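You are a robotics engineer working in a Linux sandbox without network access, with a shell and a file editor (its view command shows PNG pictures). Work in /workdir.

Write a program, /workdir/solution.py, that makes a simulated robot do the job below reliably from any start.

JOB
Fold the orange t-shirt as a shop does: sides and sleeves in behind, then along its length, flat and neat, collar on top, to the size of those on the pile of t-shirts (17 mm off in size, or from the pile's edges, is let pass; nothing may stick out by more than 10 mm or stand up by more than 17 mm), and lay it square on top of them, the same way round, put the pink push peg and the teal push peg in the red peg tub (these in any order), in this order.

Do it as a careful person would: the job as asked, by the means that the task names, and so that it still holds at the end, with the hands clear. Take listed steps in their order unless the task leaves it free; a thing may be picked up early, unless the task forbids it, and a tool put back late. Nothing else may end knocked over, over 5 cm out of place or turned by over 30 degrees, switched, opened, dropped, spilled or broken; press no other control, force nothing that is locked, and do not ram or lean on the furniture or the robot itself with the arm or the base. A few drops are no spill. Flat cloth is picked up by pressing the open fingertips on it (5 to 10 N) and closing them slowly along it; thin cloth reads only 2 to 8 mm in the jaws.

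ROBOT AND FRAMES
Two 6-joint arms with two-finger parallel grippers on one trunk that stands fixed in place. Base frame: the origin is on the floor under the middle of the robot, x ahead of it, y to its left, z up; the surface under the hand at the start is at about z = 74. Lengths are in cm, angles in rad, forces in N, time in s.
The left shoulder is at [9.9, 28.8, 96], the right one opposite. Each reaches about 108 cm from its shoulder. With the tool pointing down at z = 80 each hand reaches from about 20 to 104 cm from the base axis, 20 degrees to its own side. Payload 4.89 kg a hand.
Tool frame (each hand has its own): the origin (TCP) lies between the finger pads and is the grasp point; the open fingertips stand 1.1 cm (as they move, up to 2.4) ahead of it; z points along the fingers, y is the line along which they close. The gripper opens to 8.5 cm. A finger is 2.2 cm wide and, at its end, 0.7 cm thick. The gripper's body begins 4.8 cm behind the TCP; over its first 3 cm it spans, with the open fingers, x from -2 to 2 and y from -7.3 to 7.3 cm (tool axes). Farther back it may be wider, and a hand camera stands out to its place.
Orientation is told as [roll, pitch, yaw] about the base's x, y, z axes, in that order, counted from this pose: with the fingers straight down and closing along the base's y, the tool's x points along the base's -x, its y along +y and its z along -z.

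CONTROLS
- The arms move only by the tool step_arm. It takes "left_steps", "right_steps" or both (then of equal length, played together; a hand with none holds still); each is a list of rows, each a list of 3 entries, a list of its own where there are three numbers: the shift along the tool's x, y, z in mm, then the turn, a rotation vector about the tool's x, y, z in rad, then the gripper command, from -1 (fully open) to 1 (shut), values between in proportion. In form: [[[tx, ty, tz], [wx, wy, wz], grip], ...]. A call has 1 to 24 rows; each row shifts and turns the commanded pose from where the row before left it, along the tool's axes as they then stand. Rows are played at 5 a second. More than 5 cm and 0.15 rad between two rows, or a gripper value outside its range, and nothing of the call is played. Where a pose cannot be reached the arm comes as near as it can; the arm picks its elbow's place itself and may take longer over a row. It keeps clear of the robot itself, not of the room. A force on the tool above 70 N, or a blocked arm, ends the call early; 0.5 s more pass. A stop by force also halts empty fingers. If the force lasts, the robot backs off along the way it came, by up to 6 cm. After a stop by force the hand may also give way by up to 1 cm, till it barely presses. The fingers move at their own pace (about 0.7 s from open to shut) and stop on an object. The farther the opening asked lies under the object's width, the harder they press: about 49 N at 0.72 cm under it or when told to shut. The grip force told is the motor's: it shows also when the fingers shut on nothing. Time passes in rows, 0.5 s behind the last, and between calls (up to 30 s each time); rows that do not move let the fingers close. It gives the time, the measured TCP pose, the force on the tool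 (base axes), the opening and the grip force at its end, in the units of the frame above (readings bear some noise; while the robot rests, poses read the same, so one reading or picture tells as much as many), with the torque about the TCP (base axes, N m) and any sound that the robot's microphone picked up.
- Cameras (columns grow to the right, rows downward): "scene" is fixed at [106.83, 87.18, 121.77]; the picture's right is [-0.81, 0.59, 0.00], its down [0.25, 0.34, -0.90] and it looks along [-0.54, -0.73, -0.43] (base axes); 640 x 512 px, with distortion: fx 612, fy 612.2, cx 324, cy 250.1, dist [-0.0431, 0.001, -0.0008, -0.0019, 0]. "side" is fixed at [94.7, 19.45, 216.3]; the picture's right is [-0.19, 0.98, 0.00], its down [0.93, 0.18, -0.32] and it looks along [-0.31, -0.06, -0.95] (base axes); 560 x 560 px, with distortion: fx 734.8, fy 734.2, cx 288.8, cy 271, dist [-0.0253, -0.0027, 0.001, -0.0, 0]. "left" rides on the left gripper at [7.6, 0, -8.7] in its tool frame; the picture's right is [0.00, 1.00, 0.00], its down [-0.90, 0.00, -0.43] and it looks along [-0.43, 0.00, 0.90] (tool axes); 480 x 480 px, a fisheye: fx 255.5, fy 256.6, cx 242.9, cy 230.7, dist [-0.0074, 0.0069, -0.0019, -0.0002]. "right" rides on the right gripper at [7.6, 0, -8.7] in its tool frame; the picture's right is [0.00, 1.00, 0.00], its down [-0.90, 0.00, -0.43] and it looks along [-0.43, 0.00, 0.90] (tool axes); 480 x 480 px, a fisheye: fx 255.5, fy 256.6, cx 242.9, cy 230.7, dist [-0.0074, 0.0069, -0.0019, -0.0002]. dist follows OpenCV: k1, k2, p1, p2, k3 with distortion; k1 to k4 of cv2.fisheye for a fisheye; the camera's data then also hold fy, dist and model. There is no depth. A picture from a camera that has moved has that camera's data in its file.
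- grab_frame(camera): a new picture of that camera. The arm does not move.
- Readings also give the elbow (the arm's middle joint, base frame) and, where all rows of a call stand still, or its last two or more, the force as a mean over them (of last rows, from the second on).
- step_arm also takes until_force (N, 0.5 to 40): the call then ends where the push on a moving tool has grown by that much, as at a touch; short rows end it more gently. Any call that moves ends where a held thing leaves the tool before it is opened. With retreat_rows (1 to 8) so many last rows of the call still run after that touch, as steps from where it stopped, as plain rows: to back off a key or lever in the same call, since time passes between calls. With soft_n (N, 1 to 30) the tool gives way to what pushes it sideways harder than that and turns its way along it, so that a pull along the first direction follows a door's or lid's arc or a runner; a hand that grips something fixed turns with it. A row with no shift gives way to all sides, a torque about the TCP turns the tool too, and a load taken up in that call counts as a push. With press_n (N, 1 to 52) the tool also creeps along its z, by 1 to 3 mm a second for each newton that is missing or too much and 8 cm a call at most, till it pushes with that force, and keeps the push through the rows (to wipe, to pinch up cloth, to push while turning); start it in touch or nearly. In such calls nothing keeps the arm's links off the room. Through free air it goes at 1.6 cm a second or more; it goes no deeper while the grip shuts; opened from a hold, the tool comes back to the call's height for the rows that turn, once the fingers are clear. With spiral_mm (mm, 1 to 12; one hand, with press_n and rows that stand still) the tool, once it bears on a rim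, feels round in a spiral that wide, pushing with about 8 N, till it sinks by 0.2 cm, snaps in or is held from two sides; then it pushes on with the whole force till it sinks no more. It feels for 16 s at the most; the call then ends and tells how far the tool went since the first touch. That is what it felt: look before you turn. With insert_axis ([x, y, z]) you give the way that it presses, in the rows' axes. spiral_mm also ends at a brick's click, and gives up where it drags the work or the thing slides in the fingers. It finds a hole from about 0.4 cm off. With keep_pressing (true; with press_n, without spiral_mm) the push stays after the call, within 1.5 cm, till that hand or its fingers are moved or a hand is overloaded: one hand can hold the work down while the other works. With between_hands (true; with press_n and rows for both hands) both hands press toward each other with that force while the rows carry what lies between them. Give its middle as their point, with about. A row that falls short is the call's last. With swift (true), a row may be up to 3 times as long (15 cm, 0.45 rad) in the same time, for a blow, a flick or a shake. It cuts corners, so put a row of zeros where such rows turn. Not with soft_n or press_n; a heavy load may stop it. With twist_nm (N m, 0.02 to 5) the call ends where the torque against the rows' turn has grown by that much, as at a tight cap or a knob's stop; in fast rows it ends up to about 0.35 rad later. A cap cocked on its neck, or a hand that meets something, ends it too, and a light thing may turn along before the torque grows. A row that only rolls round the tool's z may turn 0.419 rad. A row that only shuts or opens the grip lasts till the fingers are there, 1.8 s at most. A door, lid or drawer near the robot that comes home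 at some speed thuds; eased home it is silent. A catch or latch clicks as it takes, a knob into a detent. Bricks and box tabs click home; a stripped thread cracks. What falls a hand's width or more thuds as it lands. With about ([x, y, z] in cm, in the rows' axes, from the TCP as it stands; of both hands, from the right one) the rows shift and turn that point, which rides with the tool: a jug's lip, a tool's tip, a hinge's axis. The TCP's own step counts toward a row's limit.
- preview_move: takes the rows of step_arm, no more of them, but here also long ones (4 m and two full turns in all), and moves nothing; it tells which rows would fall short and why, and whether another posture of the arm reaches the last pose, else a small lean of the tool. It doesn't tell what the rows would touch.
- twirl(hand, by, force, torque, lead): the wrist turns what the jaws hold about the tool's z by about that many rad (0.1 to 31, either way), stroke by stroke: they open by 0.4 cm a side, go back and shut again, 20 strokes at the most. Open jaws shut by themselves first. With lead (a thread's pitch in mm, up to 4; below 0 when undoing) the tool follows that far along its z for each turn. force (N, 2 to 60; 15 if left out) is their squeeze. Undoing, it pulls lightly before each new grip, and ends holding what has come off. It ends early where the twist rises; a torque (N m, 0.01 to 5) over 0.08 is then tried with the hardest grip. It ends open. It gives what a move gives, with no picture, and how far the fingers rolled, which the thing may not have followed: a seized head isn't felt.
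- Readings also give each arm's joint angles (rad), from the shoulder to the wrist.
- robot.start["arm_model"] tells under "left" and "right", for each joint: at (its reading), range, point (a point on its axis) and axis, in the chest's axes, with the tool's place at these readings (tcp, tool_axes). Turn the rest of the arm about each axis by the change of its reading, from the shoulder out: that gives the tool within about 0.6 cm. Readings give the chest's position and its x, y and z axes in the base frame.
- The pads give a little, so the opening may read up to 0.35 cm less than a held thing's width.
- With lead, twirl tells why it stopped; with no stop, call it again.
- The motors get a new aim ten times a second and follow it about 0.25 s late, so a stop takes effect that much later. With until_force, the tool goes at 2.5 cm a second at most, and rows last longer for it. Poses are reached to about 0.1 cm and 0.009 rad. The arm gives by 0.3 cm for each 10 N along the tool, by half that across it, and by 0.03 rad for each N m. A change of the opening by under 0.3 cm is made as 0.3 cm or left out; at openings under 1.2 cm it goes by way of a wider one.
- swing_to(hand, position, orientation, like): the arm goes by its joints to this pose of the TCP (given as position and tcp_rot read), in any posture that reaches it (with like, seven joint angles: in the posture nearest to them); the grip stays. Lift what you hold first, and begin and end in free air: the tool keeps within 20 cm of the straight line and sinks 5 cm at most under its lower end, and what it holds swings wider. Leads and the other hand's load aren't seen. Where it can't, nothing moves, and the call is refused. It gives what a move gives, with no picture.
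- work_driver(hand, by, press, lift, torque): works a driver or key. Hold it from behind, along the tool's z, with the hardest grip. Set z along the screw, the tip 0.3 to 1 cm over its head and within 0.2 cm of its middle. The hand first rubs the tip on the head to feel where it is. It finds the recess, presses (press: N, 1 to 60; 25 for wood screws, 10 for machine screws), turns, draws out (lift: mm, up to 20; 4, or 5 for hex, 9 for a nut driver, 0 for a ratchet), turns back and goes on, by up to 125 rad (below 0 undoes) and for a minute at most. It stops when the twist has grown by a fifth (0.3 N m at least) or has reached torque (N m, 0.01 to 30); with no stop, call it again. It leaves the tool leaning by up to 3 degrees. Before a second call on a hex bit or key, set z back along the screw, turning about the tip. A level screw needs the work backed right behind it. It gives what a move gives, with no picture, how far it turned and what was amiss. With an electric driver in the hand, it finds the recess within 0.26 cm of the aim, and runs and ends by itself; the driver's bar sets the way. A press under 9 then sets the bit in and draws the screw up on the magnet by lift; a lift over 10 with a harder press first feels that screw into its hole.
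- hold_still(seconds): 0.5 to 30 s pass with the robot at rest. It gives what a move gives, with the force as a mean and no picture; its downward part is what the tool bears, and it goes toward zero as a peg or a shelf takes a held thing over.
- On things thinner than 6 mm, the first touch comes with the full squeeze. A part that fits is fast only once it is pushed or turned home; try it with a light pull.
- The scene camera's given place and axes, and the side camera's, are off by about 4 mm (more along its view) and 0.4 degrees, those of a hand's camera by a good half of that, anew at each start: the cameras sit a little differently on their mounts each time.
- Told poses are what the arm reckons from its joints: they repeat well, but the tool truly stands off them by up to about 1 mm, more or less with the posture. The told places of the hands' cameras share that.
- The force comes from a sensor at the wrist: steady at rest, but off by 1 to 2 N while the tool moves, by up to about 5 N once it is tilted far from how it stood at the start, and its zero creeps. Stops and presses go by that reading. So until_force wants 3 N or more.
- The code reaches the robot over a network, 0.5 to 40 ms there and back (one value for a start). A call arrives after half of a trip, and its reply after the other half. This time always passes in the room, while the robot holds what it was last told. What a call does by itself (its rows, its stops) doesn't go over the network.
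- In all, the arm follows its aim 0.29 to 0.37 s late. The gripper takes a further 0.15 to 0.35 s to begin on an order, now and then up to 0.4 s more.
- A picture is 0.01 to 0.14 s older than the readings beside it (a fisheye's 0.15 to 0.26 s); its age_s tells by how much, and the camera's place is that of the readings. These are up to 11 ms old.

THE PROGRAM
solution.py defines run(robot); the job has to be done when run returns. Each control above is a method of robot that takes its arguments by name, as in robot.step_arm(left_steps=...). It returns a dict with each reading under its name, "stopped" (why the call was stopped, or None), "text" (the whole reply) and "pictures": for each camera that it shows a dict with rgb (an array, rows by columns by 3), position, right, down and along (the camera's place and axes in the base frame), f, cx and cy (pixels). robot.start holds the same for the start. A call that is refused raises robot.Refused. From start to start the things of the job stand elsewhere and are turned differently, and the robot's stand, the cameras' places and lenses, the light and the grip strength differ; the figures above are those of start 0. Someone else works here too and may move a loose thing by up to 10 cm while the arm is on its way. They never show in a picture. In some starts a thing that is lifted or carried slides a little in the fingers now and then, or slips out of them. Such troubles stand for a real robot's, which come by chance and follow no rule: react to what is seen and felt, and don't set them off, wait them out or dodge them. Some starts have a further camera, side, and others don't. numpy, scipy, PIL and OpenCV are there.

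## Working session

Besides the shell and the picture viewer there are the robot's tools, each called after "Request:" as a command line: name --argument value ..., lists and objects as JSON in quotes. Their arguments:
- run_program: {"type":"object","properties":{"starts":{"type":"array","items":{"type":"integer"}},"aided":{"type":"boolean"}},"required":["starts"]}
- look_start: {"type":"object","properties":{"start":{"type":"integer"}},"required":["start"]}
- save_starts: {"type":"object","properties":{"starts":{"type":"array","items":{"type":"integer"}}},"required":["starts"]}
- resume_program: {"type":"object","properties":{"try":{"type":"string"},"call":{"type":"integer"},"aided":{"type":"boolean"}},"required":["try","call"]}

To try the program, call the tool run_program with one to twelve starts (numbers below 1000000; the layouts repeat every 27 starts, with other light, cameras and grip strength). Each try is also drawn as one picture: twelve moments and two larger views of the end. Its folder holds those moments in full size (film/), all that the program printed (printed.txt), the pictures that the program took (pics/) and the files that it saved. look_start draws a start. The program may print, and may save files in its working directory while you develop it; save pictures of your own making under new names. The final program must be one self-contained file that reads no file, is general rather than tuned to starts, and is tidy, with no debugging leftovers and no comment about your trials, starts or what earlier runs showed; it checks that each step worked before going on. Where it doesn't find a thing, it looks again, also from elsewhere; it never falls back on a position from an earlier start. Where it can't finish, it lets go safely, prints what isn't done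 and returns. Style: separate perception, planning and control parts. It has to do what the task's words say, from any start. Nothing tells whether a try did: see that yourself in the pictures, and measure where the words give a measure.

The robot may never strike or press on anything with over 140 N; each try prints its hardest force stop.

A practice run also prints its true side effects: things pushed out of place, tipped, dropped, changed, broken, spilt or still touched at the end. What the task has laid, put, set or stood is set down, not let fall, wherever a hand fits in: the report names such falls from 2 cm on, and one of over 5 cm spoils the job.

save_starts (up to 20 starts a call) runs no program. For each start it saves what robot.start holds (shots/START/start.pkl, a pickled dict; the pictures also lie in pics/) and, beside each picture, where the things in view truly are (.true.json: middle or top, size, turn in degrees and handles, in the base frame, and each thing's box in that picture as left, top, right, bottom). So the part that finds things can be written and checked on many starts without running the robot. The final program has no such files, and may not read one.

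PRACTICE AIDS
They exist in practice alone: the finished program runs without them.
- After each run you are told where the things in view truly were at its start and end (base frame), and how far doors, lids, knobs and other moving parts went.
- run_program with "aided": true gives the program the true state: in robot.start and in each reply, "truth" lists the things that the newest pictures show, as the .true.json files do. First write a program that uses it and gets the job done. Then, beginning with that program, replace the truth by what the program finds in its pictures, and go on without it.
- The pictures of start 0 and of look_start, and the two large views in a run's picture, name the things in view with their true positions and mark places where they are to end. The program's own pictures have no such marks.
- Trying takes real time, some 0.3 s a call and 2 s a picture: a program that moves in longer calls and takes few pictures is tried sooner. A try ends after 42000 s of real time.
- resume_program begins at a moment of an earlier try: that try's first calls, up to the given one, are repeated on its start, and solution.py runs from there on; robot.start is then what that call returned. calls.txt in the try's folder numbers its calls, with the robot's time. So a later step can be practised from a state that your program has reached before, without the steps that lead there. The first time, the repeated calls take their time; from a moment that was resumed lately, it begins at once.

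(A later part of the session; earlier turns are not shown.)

```bash
cd /workdir; wc -l src/*; cat dev/build.sh; cat src/a_base.py src/b_see.py
```

```text
  126 src/a_base.py
  213 src/b_see.py
  183 src/c_arm.py
  194 src/d_fold.py
  164 src/e_plan.py
  139 src/f_arms.py
  415 src/g_job.py
   47 src/x_dev.py
 1481 total
#!/bin/bash
# build.sh [variants file] [extra source]
cd /workdir; { cat src/[a-g]_*.py src/x_dev.py; if [ -n "$1" ]; then python3 dev/mkvar.py $1; else echo 'VAR=[];KEY=[]'; fi; [ -n "$2" ] && cat $2; } > solution.py; python3 -m py_compile solution.py && wc -l solution.py
"""Folds a t-shirt, lays it on the pile and puts two pegs in their tub.

The shirt is lifted by one fold line and laid on its face with the collar just over the table's edge,
the other side is turned in and the hem is laid on the collar. Both hands then take all layers at
the table's edge and lay the packet front up on the pile, which is slid into their reach and back
if need be. Lengths are in cm, angles in rad.
"""
from collections import namedtuple
from contextlib import suppress
from functools import partial
from itertools import product

import cv2
import numpy as np
from scipy.optimize import least_squares
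from scipy.spatial import cKDTree
from scipy.spatial.transform import Rotation
from scipy.stats import theilslopes

HANDS = ("left", "right")
SIDE = {"left": 1, "right": -1}
OTHER = {"left": "right", "right": "left"}
UP = np.array([0.0, 0.0, 1.0])
UPRIGHT = np.zeros(3)
TABLE = 74.0
TIP = 2.4            # shut fingertips ahead of the TCP
WIDE = 8.5           # full opening

# The shirt's outline: u from the hem to the collar, v from its middle line.
HALF_SHIRT = np.array([(0, 16.65), (26, 16.6), (24.8, 20.4), (34.7, 25.3), (42.6, 9.5), (45, 5.5), (43.3, 0)])
SHIRT = np.vstack([HALF_SHIRT, HALF_SHIRT[-2::-1] * (1, -1)])
FOLD = 9.2           # side folds, from the middle line

# low and high are the heights between which a thing's colour shows, top is its whole height.
Kind = namedtuple("Kind", "colours length width low high top")
KINDS = {"pile": Kind(["blue"], 22.9, 18.9, 5.0, 5.6, 6.2), "tub": Kind(["red"], 14.0, 13.0, 0.5, 4.9, 5.0),
         "pink peg": Kind(["pink"], 9.0, 2.0, 0.1, 1.6, 1.7), "teal peg": Kind(["teal"], 9.0, 2.0, 0.1, 1.6, 1.7)}
TOPPED_PILE = Kind(["blue", "orange"], 22.9, 18.9, 5.3, 7.4, 9.0)
PEGS = ("pink peg", "teal peg")


class Trouble(Exception):
    """A step cannot be done, or did not work."""


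class Lost(Trouble):
    """A hand no longer holds its load."""


# ================================================================ geometry

def heading(yaw):
    return np.array([np.cos(yaw), np.sin(yaw), 0.0])


def bearing(vector):
    return float(np.arctan2(vector[1], vector[0]))


def wrap(angle, period=2 * np.pi):
    return (angle + period / 2) % period - period / 2


def turned(axis, angle):
    return Rotation.from_rotvec(angle * axis).as_matrix()


class Frame:
    """A level frame: u runs along its yaw, v to the left of that."""

    def __init__(self, origin, yaw, z=TABLE):
        self.o = np.array([origin[0], origin[1], z], float)
        self.yaw = float(yaw)
        self.u = heading(yaw)
        self.v = heading(yaw + np.pi / 2)

    def at(self, u, v=0.0, z=0.0):
        return self.o + u * self.u + v * self.v + z * UP

    def moved(self, u, v=0.0, turn=0.0):
        return Frame(self.at(u, v), self.yaw + turn, self.o[2])

    def world(self, points):
        points = np.asarray(points, float)
        return self.o[:2] + points[..., :1] * self.u[:2] + points[..., 1:2] * self.v[:2]

    def local(self, points):
        return (np.asarray(points, float)[..., :2] - self.o[:2]) @ np.array([self.u[:2], self.v[:2]]).T


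class Box(namedtuple("Box", "frame length width top")):
    """An upright box on the table, with its frame in the middle."""

    def outline(self):
        return self.frame.world(np.array([(1, 1), (-1, 1), (-1, -1), (1, -1)]) * (self.length / 2, self.width / 2))

    def distance(self, points):
        beside = np.maximum(abs(self.frame.local(points)) - (self.length / 2, self.width / 2), 0)
        above = np.maximum(points[..., 2] - TABLE - self.top, 0) if points.shape[-1] > 2 else 0
        return np.hypot(np.linalg.norm(beside, axis=-1), above)


def along_outline(outline, spacing=1.0):
    return np.vstack([np.linspace(a, b, int(np.linalg.norm(b - a) / spacing) + 1, endpoint=False)
                      for a, b in zip(outline, np.roll(outline, -1, 0))])


def hull(points):
    return cv2.convexHull(np.asarray(points, np.float32))[:, 0]


def room(outline, boxes):
    """Least distance between a polygon and some boxes; zero where they overlap."""
    border, polygon = along_outline(outline), np.asarray(outline, np.float32)
    return min((0.0 if cv2.pointPolygonTest(polygon, box.frame.o[:2].tolist(), False) > 0 else box.distance(border).min()
                for box in boxes), default=np.inf)


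def displacement(box, other):
    """How far a box is from another; a turn counts with the way of a point 12 cm from its middle."""
    return np.linalg.norm(box.frame.o - other.frame.o) + 12 * abs(wrap(box.frame.yaw - other.frame.yaw, np.pi))


def half_folded(side):
    """Outline of the shirt with only this side still open."""
    return np.vstack([HALF_SHIRT, [(45, -5.5), (42.6, -FOLD), (0, -FOLD)]]) * (1, side)


# ================================================================ perception

# Hue from and to (degrees), least saturation and least brightness, with the table's colour taken as white.
COLOURS = {"orange": (9, 34, 0.36, 0.4), "red": (-13, 9, 0.45, 0.2), "pink": (-75, -14, 0.14, 0.4),
           "teal": (160, 205, 0.35, 0.25), "blue": (207, 250, 0.4, 0.25)}


def pixel_rays(camera):
    """The direction in which each pixel of a fisheye looks, in the base frame."""
    rows, columns = np.indices(camera["rgb"].shape[:2])
    x, y = (columns - camera["cx"]) / camera["f"], (rows - camera["cy"]) / camera["fy"]
    radius = angle = np.maximum(np.hypot(x, y), 1e-9)
    for _ in range(3):
        angle = radius / np.polyval([*camera["dist"][::-1], 1], angle ** 2)
    local = np.dstack([x * np.sin(angle) / radius, y * np.sin(angle) / radius, np.cos(angle)])
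    return local @ np.array([camera["right"], camera["down"], camera["along"]])


def grown(mask, pixels):
    return cv2.dilate(mask.astype(np.uint8), np.ones((2 * pixels + 1, 2 * pixels + 1), np.uint8)) > 0


class Picture:
    """A picture of a hand's camera, sorted by colour."""

    def __init__(self, camera):
        self.place = np.array(camera["position"], float)
        rays = pixel_rays(camera)
        self.slopes = rays[..., :2] / np.maximum(-rays[..., 2:], 1e-3)
        self.x, self.y = np.moveaxis(self.ground(Ellipsis, 0), -1, 0)
        self.near = (30 < self.x) & (self.x < 115) & (abs(self.y) < 74)
        rgb = cv2.GaussianBlur(np.asarray(camera["rgb"], np.float32), (0, 0), 0.6)
        pale = self.near & (rgb.min(2) > 0.55 * rgb.max(2)) & (rgb.min(2) > 70)
        white = np.median(rgb[pale], 0) if pale.any() else np.float32([255, 255, 255])
        hue, self.saturation, self.value = cv2.split(cv2.cvtColor(rgb / white, cv2.COLOR_RGB2HSV))
        self.hue = (hue + 90) % 360 - 90
        self.table = (self.saturation < 0.3) & (self.value > 0.45)
        self.dark = self.value < 0.3
        patches = cv2.connectedComponents((self.dark & (self.saturation < 0.6) | (self.value < 0.1)).astype(np.uint8))[1]
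        self.gripper = grown(np.isin(patches, patches[-30, 200:280]) & (patches > 0), 6)

    def ground(self, pixels, height):
        """Where the rays of these pixels meet the level that lies this high over the table."""
        return self.place[:2] + self.slopes[pixels] * (self.place[2] - TABLE - height)

    def on_table(self, edge):
        return edge.local(self.ground(Ellipsis, 0))[..., 0] > 0.4

    def mask(self, colours, edge):
        """The pixels of some colours. Orange counts only over the table, since a wooden floor looks the same."""
        mask = np.zeros_like(self.near)
        for colour in colours:
            first, last, saturation, value = COLOURS[colour]
            within = self.near & self.on_table(edge) if colour == "orange" else self.near
            mask |= within & (first < self.hue) & (self.hue <= last) & (self.saturation > saturation) & (self.value > value)
        return mask

    def blobs(self, mask, least=40):
        """The border pixels (rows, columns) of each patch of a mask, the largest first."""
        borders = cv2.findContours(mask.astype(np.uint8), cv2.RETR_EXTERNAL, cv2.CHAIN_APPROX_NONE)[0]
        borders = sorted((border for border in borders if cv2.contourArea(border) > least), key=cv2.contourArea, reverse=True)
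        return [(border[:, 0, 1], border[:, 0, 0]) for border in borders]


def table_edge(pictures):
    """Points of the table's near edge, as a frame on it that points across the table."""
    points = []
    for picture in pictures:
        beyond = grown(~picture.table & ~grown(picture.table | picture.dark, 1), 3)
        for pixels in picture.blobs(picture.table & picture.near, 5000):
            points.append(picture.ground(pixels, 0)[beyond[pixels]])
    x, y = np.vstack([*points, np.empty((0, 2))]).T
    cells = np.round(y / 2)
    nearest = np.array([(2 * cell, x[cells == cell].min()) for cell in np.unique(cells)]).reshape(-1, 2)
    support = [abs(nearest[:, 1] - value) < 1.2 for value in nearest[:, 1]]
    along = nearest[max(support, key=np.sum, default=[])]
    if len(along) < 18:
        raise Trouble("the table's edge is not seen")
    slope = theilslopes(along[:, 1], along[:, 0])[0]
    return Frame((np.median(along[:, 1] - slope * along[:, 0]), 0), -np.arctan(slope))


def find_box(pictures, edge, name, kind):
    """The patch of a kind's colour whose footprint has the kind's size, as a box."""
    found = []
    for picture in pictures:
        mask = picture.mask(kind.colours, edge)
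        for pixels in picture.blobs(cv2.morphologyEx(mask.astype(np.uint8), cv2.MORPH_CLOSE, np.ones((5, 5), np.uint8))):
            area, footprint = cv2.intersectConvexConvex(*(hull(picture.ground(pixels, z)) for z in (kind.low, kind.high)))
            if area < 0.5 * kind.length * kind.width:
                continue
            centre, (length, width), degrees = cv2.minAreaRect(footprint)
            if width > length:
                length, width, degrees = width, length, degrees + 90
            error = max(abs(length - kind.length), abs(width - kind.width))
            box = Box(Frame(centre, wrap(np.radians(degrees), np.pi)), kind.length, kind.width, kind.top)
            if error < 1.2 + 0.08 * kind.length and edge.local(centre)[0] > 0.5:
                filled = mask[box.distance(picture.ground(Ellipsis, kind.high)) < 0.01].mean()
                if filled > 0.35:
                    found.append((error - filled, box))
    if not found:
        raise Trouble(f"the {name} is not seen")
    return min(found, key=lambda pair: pair[0])[1]


def shows(picture, edge, kind, box):
    """Whether a kind's colour is seen within a box, and hardly at all around it."""
    mask = cv2.morphologyEx(picture.mask(kind.colours, edge).astype(np.uint8), cv2.MORPH_OPEN, np.ones((3, 3), np.uint8)) > 0
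    mask &= edge.local(picture.ground(Ellipsis, kind.low))[..., 0] > 0
    off = np.min([box.distance(picture.ground(mask, z)) for z in (kind.low, kind.high)], axis=0)
    return np.sum(off < 0.9) > max(60, 0.9 * np.sum(off < 4))


def cloth_outline(pictures, edge, height, everywhere=False):
    """Points where the shirt borders on the bare table, or with everywhere on anything but the gripper."""
    points = [np.empty((0, 2))]
    for picture in pictures:
        beside = (~picture.gripper if everywhere else grown(picture.table, 2)) & ~grown(~picture.on_table(edge), 2)
        for pixels in picture.blobs(picture.mask(["orange"], edge), 600):
            points.append(picture.ground(pixels, height)[beside[pixels]])
    return np.vstack(points)


def align(points, outline, guess):
    """The frame near a guess in which the outline fits the points, and the share of it that is then met."""
    if len(points) < 100:
        return guess, 0.0
    model = along_outline(outline, 0.05)
    tree, sample = cKDTree(model), points[::max(1, len(points) // 500)]
    middle = model.mean(0)

    def frame(change):
        return guess.moved(*(middle + change[:2]), change[2] / 20).moved(*-middle)

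    change = np.zeros(3)
    for scale in (3.0, 0.4):
        change = least_squares(lambda c: tree.query(frame(c).local(sample))[0], change,
                               loss="cauchy", f_scale=scale, diff_step=None, xtol=1e-3, ftol=1e-4).x
    met = cKDTree(frame(change).local(points)).query(model[::10])[0] < 0.8
    return frame(change), float(met.mean())


def follows(points, outline):
    """Whether most of the points lie on an outline."""
    return np.sum(cKDTree(along_outline(outline, 0.2)).query(points)[0] > 1.5) <= 0.3 * len(points)


def find_shirt(points):
    """The frame of the shirt as it lies spread out."""
    if len(points) >= 100:
        centre = (points.min(0) + points.max(0)) / 2
        frame, met = max((align(points, SHIRT, Frame(centre, yaw).moved(-22.5)) for yaw in (-0.5, 0, 0.5)), key=lambda fit: fit[1])
        if met > 0.6:
            return frame
    raise Trouble("the shirt is not seen lying flat with its collar away")


def straight_edge(points, frame, span, offset, play=3.0):
    """The edge that runs along a frame's u within the span, near v = offset, as a line v(u)."""
    u, v = frame.local(points).T
    near = (span[0] < u) & (u < span[1]) & (abs(v - offset) < play)
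    cells = np.floor(2 * u[near])
    seen = np.unique(cells)
    if len(seen) < span[1] - span[0]:
        raise Trouble("an edge of the shirt is not where it should be")
    places, middles = (seen + 0.5) / 2, np.array([np.median(v[near][cells == cell]) for cell in seen])
    slope = theilslopes(middles, places)[0]
    return np.poly1d([slope, np.median(middles - slope * places)])


def on_line(frame, line):
    return frame.moved(0, line(0), np.arctan(line[1]))


def end_edge(points, frame):
    """The edge across the frame's origin, as a line u(v)."""
    return -straight_edge(points, frame.moved(0, 0, np.pi / 2), (-7, 7), 0, 4.5)


# The open side's distance from the middle line at the hem, and a frame on the cuff whose v points out of the cloth.
HalfFolded = namedtuple("HalfFolded", "frame side hem cuff")
# A frame in the middle of one end, that end as a line u(v), and the width as a line w(u).
Strip = namedtuple("Strip", "frame end width")


def measure_half_folded(points, guess, side):
    frame, met = align(points, half_folded(side), guess)
    if met < 0.4:
        raise Trouble("the shirt did not come down flat")
    frame = on_line(frame, straight_edge(points, frame, (2, 36), -side * FOLD)).moved(0, side * FOLD)
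    frame = frame.moved(end_edge(points, frame)(0))
    hem = side * straight_edge(points, frame, (0.8, 6), side * 15, 3.5)(2.2)
    inner, outer = HALF_SHIRT[2:4] * (1, side)
    cuff = frame.moved(*(inner + outer) / 2, bearing(side * (outer - inner)))
    return HalfFolded(frame, side, hem, on_line(cuff, straight_edge(points, cuff, (-3.5, 3.5), 0)))


def measure_strip(points, guess, length):
    left, right = (straight_edge(points, guess, (3, length), side * FOLD, 6) for side in (1, -1))
    frame = on_line(guess, (left + right) / 2)
    end = end_edge(points, frame)
    return Strip(frame.moved(end(0)), end - end(0), left - right)


def measure_laid(points, top):
    """The folded shirt on the pile, from the frame of the pile's top: a frame in its middle, and its length at either shoulder."""
    points = points[np.all(abs(top.local(points)) < (16, 14), axis=1)]
    crease = measure_strip(points, top.moved(-11.2), 18).frame
    u, v = crease.local(points).T
    lengths = [np.percentile(np.append(u[(1.5 < side * v) & (side * v < 7.5) & (u > 12)], 0), 85) for side in (1, -1)]
    return crease.moved(max(lengths) / 2), lengths
```

```bash
cd /workdir; cat src/c_arm.py src/d_fold.py
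```

```text
# ================================================================ planning: the arms

STRETCH = 80.0       # shoulder to wrist, with the elbow still bent
TWIST = 2.95         # travel of the last joint to either side


class Pose(namedtuple("Pose", "tip yaw tilt width")):
    """A hand: place of the shut fingertips, yaw (the camera is behind it, the jaws close across it),
    tilt (a level vector: where the fingers point, times their angle) and opening."""

    @classmethod
    def from_axes(cls, tip, axes, width, near_yaw):
        tilt = heading(bearing(axes[:, 2])) * np.arccos(np.clip(-axes[2, 2], -1, 1))
        yaw = bearing(turned(np.cross(UP, tilt), 1) @ -axes[:, 0])
        return cls(tip, near_yaw + wrap(yaw - near_yaw), tilt, width)

    def axes(self):
        (x, y, _), ahead = self.tilt, heading(self.yaw)
        return turned(np.array([y, -x, 0]), 1) @ np.column_stack([-ahead, heading(self.yaw + np.pi / 2), -UP])

    def blend(self, other, share):
        return Pose(*(a + share * (b - a) for a, b in zip(self, other)))

    def shifted(self, vector):
        return self._replace(tip=self.tip + vector)

    def opened(self, width):
        return self._replace(width=width)

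    def heel(self):
        """How far the fingertips' corners stand below their middle."""
        return 1.1 * abs(np.sin(self.tilt @ heading(self.yaw))) * UP


def shortening(width):
    """How far open fingertips stand behind shut ones."""
    return 1.3 * (width / WIDE) ** 2.3


def shoulder(hand):
    return np.array([6.0, 42.0 * SIDE[hand], 96.0])


def outward(hand, point):
    return heading(bearing(point - shoulder(hand)))


def distance(hand, point):
    return float(np.linalg.norm((point - shoulder(hand))[:2]))


def nearer_hand(point):
    return min(HANDS, key=lambda hand: distance(hand, point))


Posture = namedtuple("Posture", "stretch twist plane links trunk_gap")


def posture(hand, pose):
    """Solves the arm for a pose; links are capsules (end, end, radius)."""
    side, base = SIDE[hand], shoulder(hand)
    x, y, z = pose.axes().T
    tcp = pose.tip - TIP * z
    wrist = tcp - 24.2 * z
    plane = bearing(wrist - base) + side * np.arcsin(min(13.4 / distance(hand, wrist), 1))
    ahead, normal = heading(plane), side * heading(plane + np.pi / 2)
    hinge = side * np.cross(z, normal)
    hinge /= np.linalg.norm(hinge)
    knuckle = wrist - 10 * hinge
    forearm = knuckle + 12.7 * normal
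    out, rise = (forearm - base) @ ahead, forearm[2] - base[2]
    stretch = np.hypot(out, rise)
    lift = np.arctan2(rise, out) + np.arccos(min((stretch ** 2 + 42.5 ** 2 - 39.2 ** 2) / (85 * stretch), 1))
    elbow = base + 42.5 * (np.cos(lift) * ahead + np.sin(lift) * UP)
    links = [(base - 13.8 * normal, elbow - 13.8 * normal, 5.6), (elbow - 13.8 * normal, elbow + 2 * normal, 6.0),
             (elbow, forearm, 4.3), (forearm + 3 * normal, knuckle, 4.2), (knuckle - 4 * hinge, wrist, 4.2),
             (wrist - 4 * z, tcp - 8 * z, 4.2), (tcp - 8 * z, tcp + z, 2.5),
             (tcp - 7 * z - 5 * y, tcp - 7 * z + 5 * y, 2.2), (tcp - 10 * z - 6 * x, tcp - 9 * z + 8.5 * x, 2.2)]
    trunk_gap = np.hypot(max(knuckle[0] - 16, 0), max(knuckle[2] - 80, 0)) - 6.15
    return Posture(stretch, np.arctan2(x @ np.cross(z, hinge), -x @ hinge), plane, links, trunk_gap)


def arm_gap(left, right):
    share = np.linspace(0, 1, 9)[:, None]
    points = [np.vstack([a + share * (b - a) for a, b, _ in arm.links]) for arm in (left, right)]
    radii = [np.repeat([radius for _, _, radius in arm.links], 9) for arm in (left, right)]
    apart = np.linalg.norm(points[0][:, None] - points[1][None], axis=2)
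    return float((apart - radii[0][:, None] - radii[1][None]).min())


def hand_room(pose, boxes):
    """Least distance of fingers, knuckles, body and camera, taken as balls, from some boxes."""
    half = pose.width / 2
    pairs = [(half + 0.1, -0.9 - shortening(pose.width), 0.8), (half + 1.0, -4.6, 1.4), (4.6 + 0.16 * half, -8.9, 1.9)]
    balls = np.array([(0, side * y, z, radius) for y, z, radius in pairs for side in (1, -1)]
                     + [(0, 0, -12, 4.0), (7.6, 0, -12.5, 2.6)])
    centres = pose.tip + balls[:, :3] @ pose.axes().T
    return min(((box.distance(centres) - balls[:, 3]).min() for box in boxes), default=np.inf)


def interpolate(now, keys, step=4.6):
    """Poses of both hands, one row apart, from now through the keys (each hand -> Pose)."""
    path = [now]
    for key in keys:
        goal, rows = {**now, **key}, 1
        for hand in key:
            way, lean = (np.linalg.norm(a - b) for a, b in ((goal[hand].tip, now[hand].tip), (goal[hand].tilt, now[hand].tilt)))
            rows = max(rows, way / step, way / 4.6 + 0.5 * lean, np.hypot(goal[hand].yaw - now[hand].yaw, lean) / 0.135)
        rows = int(np.ceil(rows - 0.01))
        path += [{hand: now[hand].blend(goal[hand], (row + 1) / rows) for hand in HANDS} for row in range(rows)]
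        now = goal
    return path


def fault(path, boxes=(), margin=0.0):
    """Why the arms cannot take up these pairs of poses, or None."""
    for poses in path:
        arms = [posture(hand, poses[hand]) for hand in HANDS]
        if any(arm.stretch > STRETCH + 1.3 or abs(arm.twist) > TWIST + 0.08 for arm in arms):
            return "a hand would get out of reach"
        if arm_gap(*arms) < 2.5 + margin:
            return "the arms would meet"
        if any(arm.trunk_gap < 0.3 * margin for arm in arms):
            return "a wrist would meet the trunk"
        if any(hand_room(pose, boxes) < 0.1 + 0.4 * margin for pose in poses.values()):
            return "a hand would knock against something"
    return None


def reachable(hand, pose, level=False):
    """The pose, leant from the shoulder as far as the arm needs. With level, both fingertips stay equally high."""
    radial, plane = outward(hand, pose.tip), posture(hand, pose).plane
    skew = wrap(bearing(radial) - pose.yaw, np.pi)
    for extra in np.arange(0, 1.3, 0.025):
        yaw = pose.yaw + (np.clip(skew, -extra, extra) if level else 0)
        yaw = float(np.clip(yaw, plane - TWIST + 0.05, plane + TWIST - 0.05))
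        tilt = pose.tilt + extra * radial
        if level:
            tilt = heading(yaw) * (pose.tilt @ heading(pose.yaw) + extra * np.sign(heading(yaw) @ radial))
        trial = Pose(pose.tip, yaw, tilt, pose.width)
        trial = trial.shifted(trial.heel())
        if posture(hand, trial).stretch <= STRETCH:
            if np.linalg.norm(tilt) > 1.0 or (tilt @ heading(yaw) > 0.7 and pose.tip[2] < TABLE + 5):
                break
            return trial
    raise Trouble(f"the {hand} hand cannot reach {np.round(pose.tip).tolist()}")


def fitted(poses, level=False):
    """Poses of both hands, leant as far as the arms need to get there and to stay clear of each other."""
    poses = {hand: reachable(hand, pose, level) for hand, pose in poses.items()}
    arms = {hand: posture(hand, pose) for hand, pose in poses.items()}
    for _ in range(8):
        options = [(arm_gap(*arms.values()) + 0.15, None, None, None)]
        if options[0][0] > 5.0:
            break
        for hand, turn in product(HANDS, np.arange(0, 2 * np.pi, np.pi if level else np.pi / 2)):
            pose = poses[hand]._replace(tilt=poses[hand].tilt + 0.06 * heading(poses[hand].yaw + turn))
            arm = posture(hand, pose)
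            if arm.stretch <= STRETCH and abs(arm.twist) <= TWIST and np.linalg.norm(pose.tilt) < 0.9:
                options.append((arm_gap(arm, arms[OTHER[hand]]), hand, pose, arm))
        _, hand, pose, arm = max(options, key=lambda option: option[0])
        if hand is None:
            break
        poses[hand], arms[hand] = pose.shifted(pose.heel() - poses[hand].heel()), arm
    return poses


def displaced(poses, vector):
    return fitted({hand: pose.shifted(vector - pose.heel()) for hand, pose in poses.items()})


def resting(hand):
    return Pose(np.array([52.0, 54.0 * SIDE[hand], TABLE + 28]), 0.0, UPRIGHT, WIDE)


def vantage(hand, point, height=26.0, width=WIDE):
    """A pose from which the hand's camera looks down on a point, from as near above it as the arm gets."""
    tip = np.array([point[0] + 6.0, point[1], TABLE + height])
    tip -= outward(hand, tip) * max(0.0, distance(hand, tip) - 88)
    return reachable(hand, Pose(tip, 0.0, UPRIGHT, width))


# ================================================================ planning: the folds

SHOULDER_GRIP, HEM_GRIP = 40.6, 2.0
ON_TABLE = 38.0      # length of the turned shirt that stays on the table; the collar end hangs over the edge

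# The hands take the cloth at grip and move by slide along inward as they close; the rest are lists of poses.
Fold = namedtuple("Fold", "grip inward slide lift lay release")
# hang is the length of the packet below the fingers, spread their distance from its middle line.
Scoop = namedtuple("Scoop", "approach close lift hang spread")
Laying = namedtuple("Laying", "bring lay release")
Flip = namedtuple("Flip", "collar_hand side target")


def workable(boxes, make, *arguments, margin=1.0):
    """The moves of a fold, or None if the arms cannot play them."""
    try:
        fold = make(*arguments)
        path = interpolate(displaced(fold.grip, 11 * UP), [fold.grip, *fold.lift, *fold.lay, *fold.release])
    except Trouble as e:  #D
        WHY.append(make.__name__+str(e)); return None  #D
    except Trouble:
        return None
    WHY.append(make.__name__+str(fault(path, boxes, margin)))  #D
    return None if fault(path, boxes, margin) else fold
WHY=[]  #D


def letting_go(poses, width, way, track, converge=0.0):
    """Opens the jaws where they are and takes them off the cloth along a track of (way, height), each slanting toward the other."""
    ways = {hand: way - SIDE[hand] * converge * np.cross(UP, way) for hand in HANDS}
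    return [fitted({hand: pose.opened(width).shifted(along * ways[hand] + height * UP - pose.heel()) for hand, pose in poses.items()})
            for along, height in [(0, 0.05), (0.05, 0.1), (0.1, 0.15), *track]]


def flip_moves(shirt, flip):
    """Lifts the shirt by one fold line, turns it round and lays it on its face with that side on top."""
    k = PAR['A']; line_v, jaws, roll, bulge, drag = k.get('a', 9.5), k.get('jaws', 3.2), k.get('roll', 0.4), k.get('bulge', 0.5), k.get('drag', 1.5)
    collar_hand, side, target = flip
    spin = SIDE[collar_hand]
    middle, (tip_u, tip_v) = (SHOULDER_GRIP + HEM_GRIP) / 2, HALF_SHIRT[3]
    shirt = shirt.moved(middle, side * line_v, side * k.get('taper', 0.025)).moved(-middle, -side * line_v)
    first, last = shirt.yaw, wrap(target.yaw - np.pi) + spin * np.pi

    def both(pivot, yaw, z, trail=0.0, width=0.0, splay=0.0):
        line = Frame(pivot, yaw)
        tilt = side * trail * line.v
        return fitted({collar_hand: Pose(line.at(SHOULDER_GRIP - tip_u, 0, z), yaw - spin * np.pi, tilt - splay * line.u, width),
                       OTHER[collar_hand]: Pose(line.at(HEM_GRIP - tip_u, 0, z), yaw, tilt, width)}, width > 0)

    length = tip_v + line_v - jaws / 2
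    lift = [both(shirt.at(tip_u - back, side * (line_v - inward)), first, z) for back, inward, z in ((0, 2, 7), (1, 8, 20))]
    hung, landing = shirt.at(middle - 3, side * (line_v - 12)), target.at(tip_u, side * (tip_v + drag + 1))
    unturned = 0.25 * spin
    centre = landing - (tip_u - middle) * heading(last - unturned)
    for t in np.linspace(0, 1, 9):
        yaw = first + (last - unturned - first) * t
        pivot = hung + (centre - hung) * t ** 2 - (4 * np.sin(np.pi * t), 0, 0) + (tip_u - middle) * heading(yaw)
        lift.append(both(pivot, yaw, length + 2, splay=0.3 * t))
    lay = []
    for t in (0, 0.12, 0.25, 0.42, 0.6, 0.8, 0.92, 1):
        lead = bulge * np.sin(np.pi * t) ** 0.7
        across = tip_v - length * t - lead + drag * (1 - t) + 0.4 * t
        lay.append(both(target.at(tip_u, side * across), last - unturned * max(0, 0.8 - t / 0.3),
                        length * (1 - t) + lead / 2 + 1.3 * t, roll * t ** 2, splay=0.3 * (1 - t / 2)))
    grip = both(shirt.at(tip_u, side * line_v), first, 0.6, 0, jaws)
    return Fold(grip, -side * shirt.v, 0.0, lift, lay, letting_go(lay[-1], 2.2, -side * target.v, [(1.6, 2.5), (2, 8)]))


def flap_moves(shirt, hem_hand):
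    """Takes the open side by its hem corner and its cuff and turns it over onto the back."""
    k = PAR['B']; jaws, inset, roll, over, along = k.get('jaws', 2.8), k.get('inset', -0.7), k.get('roll', 0.5), k.get('over', 0.0), k.get('along', 0)
    peak, end, track, wide = k.get('peak', 0.9), k.get('end', 1.3), k.get('track', [(4.5, 1.2), (5.5, 4), (5.5, 8)]), k.get('wide', 2.6)
    frame, side = shirt.frame, shirt.side
    margin, taken = (inset + 0.6, 0) if along else (inset + 0.7 + jaws / 2, jaws / 2)
    skew = wrap(shirt.cuff.yaw - frame.yaw, np.pi)
    cuff_u, cuff_v = frame.local(shirt.cuff.at(side * k.get('up', 2.5), -margin))
    holds = {hem_hand: (2.2, shirt.hem - margin, 0.0, k.get('f0', 8.0)), OTHER[hem_hand]: (cuff_u, side * cuff_v, skew, k.get('f1', 9.6))}
    yaw = wrap(frame.yaw - np.pi) + along * side * np.pi / 2

    def both(out, up, z, trail, width=0.0):
        poses = {}
        for hand, (u, v, turn, fold) in holds.items():
            radius = v - taken - fold
            across = fold - over * (1 - out) / 2 + out * radius + (taken if width else 0)
            poses[hand] = Pose(frame.at(u, side * across, up * radius + z), yaw + turn * out, side * trail * roll * frame.v, width)
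        return fitted(poses, width > 0)

    lift = [both(0.85, 0.45 * peak, 0.3, 0.1), both(0.45, 0.85 * peak, 0.5, 0.3), both(0, peak, 0.8, 0.6)]
    high = k.get('high', 0)
    lay = [both(-0.45, 0.75 * peak, 1.0, 1), both(-0.8, max(high, 0.35 * peak), 1.1, 1), both(-np.sqrt(1 - high ** 2), high, end, 1)]
    return Fold(both(1, 0, 0.6, 0, jaws), -side * frame.v, taken, lift, lay, letting_go(lay[-1], wide, -side * frame.v, track))


def abreast(frame, u, z, spread, pitch=0.0, width=0.0, lean=0.2, skew=0.0):
    """Both hands side by side across a frame that points away from the robot, cameras outward.
    They pitch with the fingers toward u, and lean with the fingers toward each other."""
    poses = {}
    for hand, side in SIDE.items():
        yaw = frame.yaw - side * np.pi / 2
        axes = turned(frame.v, -pitch) @ turned(frame.u, -side * lean) @ Pose(None, yaw, UPRIGHT, width).axes()
        poses[hand] = Pose.from_axes(frame.at(u + skew * side * spread, side * spread, z), axes, width, yaw)
    return fitted(poses, width > 0 and pitch == 0)


def from_edge(frame, edge):
    """A frame at the table's edge that points away from the robot, and the distance from there to a frame that points back."""
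    away = Frame(frame.o, wrap(frame.yaw - np.pi))
    depth = edge.local(away.o)[0] / (away.u @ edge.u)
    return away.moved(-depth), depth


def halving_moves(strip, edge):
    """Takes the hem and lays it on the collar end, just over the table's edge."""
    k = PAR['C']; jaws, inset, pitch, peak = k.get('jaws', 2.8), k.get('inset', -0.8), k.get('pitch', 0.65), k.get('peak', 0.85)
    track, end = k.get('track', [(3.5, 1.2), (4.5, 4), (4.5, 8)]), k.get('end', 1.9)
    away, depth = from_edge(strip.frame, edge)
    away = away.moved(depth)
    spread, margin = min(strip.width(1), 2 * FOLD) / 2 - k.get('side', 2.0), inset + 0.7 + jaws / 2
    crease = (depth + k.get('hem', 0.8)) / 2
    radius = crease - margin - jaws / 2
    arc = [abreast(away, radius * np.cos(t) - crease, radius * np.sin(t) * (1 - (1 - peak) * abs(np.sin(t)) ** 0.5) + end * t / np.pi,
                   spread, pitch * min(1, t / 2.4), 0, 0.28, strip.end[1] * (1 - t / np.pi))
           for t in np.radians([18, 42, 66, 90, 114, 138, 160, 180])]
    grip = abreast(away, -margin, 1.3, spread, 0, jaws, 0.28, strip.end[1])
    return Fold(grip, -away.u, jaws / 2, arc[:4], arc[4:], letting_go(arc[-1], k.get('wide', 2.6), -away.u, track))


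def scoop_moves(packet, edge, deeper=0.0):
    """Takes all layers of the packet where they overhang the table's edge, and lifts it until it hangs."""
    k = PAR['T']; lean = k.get('lean', 0.22)
    away, depth = from_edge(packet.frame, edge)
    spread, skew = np.clip(packet.width(depth), 16.5, 20) / 2 - k.get('side', 1.2), np.tan(away.yaw - edge.yaw)

    def jaws(u, z, width):
        """The poses with the lower fingertips at this place, counted from the table's edge."""
        back = shortening(width)
        return abreast(away, u + back * np.sin(pitch) + width / 2 * np.cos(pitch), z - back * np.cos(pitch) + width / 2 * np.sin(pitch),
                       spread, pitch, width, lean, skew)

    for pitch in np.arange(k.get('pitch', 0.9), 0.5, -0.02):
        approach = [jaws(u, z, WIDE) for u, z in k.get('way', ((-5.5, 0), (-4.2, -3.0), (-2.2, -3.0), (-0.9, -2.0)))]
        if all(posture(hand, pose).trunk_gap > 0.4 for poses in approach for hand, pose in poses.items()):
            break
    bite, hang = k.get('bite', 0.9) + deeper, depth - 1.75 - deeper
    close = [jaws(-0.6, -0.9, 6.5), jaws(-0.5, 0.5, 4.2), jaws(bite / 2 - 0.2, 0.7, 2.4), jaws(bite, 0.7, 1.2), *[jaws(bite, 0.7, 0.0)] * 3]
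    lift = [abreast(away, depth - hang * np.cos(t), 0.7 + hang * np.sin(t), spread, pitch * (1 - t / 1.9)) for t in (0.3, 0.7, 1.1, 1.5)]
    return Scoop(approach, close, lift + [abreast(away, depth, hang + KINDS["pile"].top + 4, spread, 0.15)], hang, spread)


def pile_top(pile):
    return Frame(pile.frame.at(0.25), pile.frame.yaw, TABLE + pile.top)


def laying_moves(scoop, pile):
    """Sets the hanging packet's fold on the pile's near edge, lays it down away from there and strokes the collar flat."""
    k = PAR['T']; drag = k.get('drag', 3.5)
    near, hang, spread = pile_top(pile).moved(k.get('near', -11.2)), scoop.hang, scoop.spread
    lay = [abreast(near, -2.5, hang - drag + 0.5, spread, 0.1)]
    lay += [abreast(near, (hang - drag) * np.cos(t) - 0.5, (hang - drag) * np.sin(t) + 1.2 * np.cos(t), spread)
            for t in np.radians([80, 62, 44, 26, 12])]
    lay.append(abreast(near, hang - k.get('short', 0.6), k.get('end', 1.3), spread))
    release = letting_go(lay[-1], k.get('wide', 3.4), near.u, k.get('track', [(4.0, 1.4), (5.2, 1.0), (5.2, -0.2), (5.2, 4), (4.5, 9)]), k.get('conv', 0.35))
    return Laying([abreast(near, -4.5, hang + 4, spread, 0.15)], lay, release)


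def spread_fingers(frame, u, z):
    """Both hands, open, with the four fingertips at this height around a place on a frame's middle line."""
    return abreast(frame, u, z - shortening(WIDE), 6.5, 0, WIDE)


def smoothing_moves(top):
    """For both hands, then for the right one: the way down to the fold, the stroke to the collar, and the way up."""
    def middle(frame, u, z):
        return {"right": reachable("right", Pose(frame.at(u, 0, z - shortening(WIDE)), frame.yaw + np.pi / 2, UPRIGHT, WIDE), True)}

    k = PAR['N']; z = k.get('stroke', 3.0)
    tracks = [(-4.8, 11), (-4.8, 0.9)], [(-4.8, z), (-3.8, z), (4.8, z), (4.8, 0.9)], [(4.8, 11)]
    return [[[fingers(top, u, z) for u, z in track] for track in tracks] for fingers in (spread_fingers, middle)]


def squaring_moves(laid, top):
    """The fingertips of both hands bear on the folded shirt and slide it to the middle of the pile's top."""
    way, turn = laid.local(top.o), wrap(top.yaw - laid.yaw)
    gain = 1 + 0.5 / max(np.linalg.norm(way) + 6.5 * abs(turn), 1.0)
    goal = laid.moved(*(gain * way), gain * turn)
    return [spread_fingers(frame, 0, z) for frame, z in ((laid, 9), (laid, PAR['N'].get('z', 0.4)), (goal, PAR['N'].get('z', 0.4)), (goal, 9))]


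def plan_flap(shirt, boxes, margins):
    """The moves that turn the open side in, with the first of these margins that can be kept, or None."""
    hands = sorted(HANDS, key=lambda hand: distance(hand, shirt.frame.at(2, shirt.side * 10)))
    return next(filter(None, (workable(boxes, flap_moves, shirt, hand, margin=margin) for margin in margins for hand in hands)), None)
```

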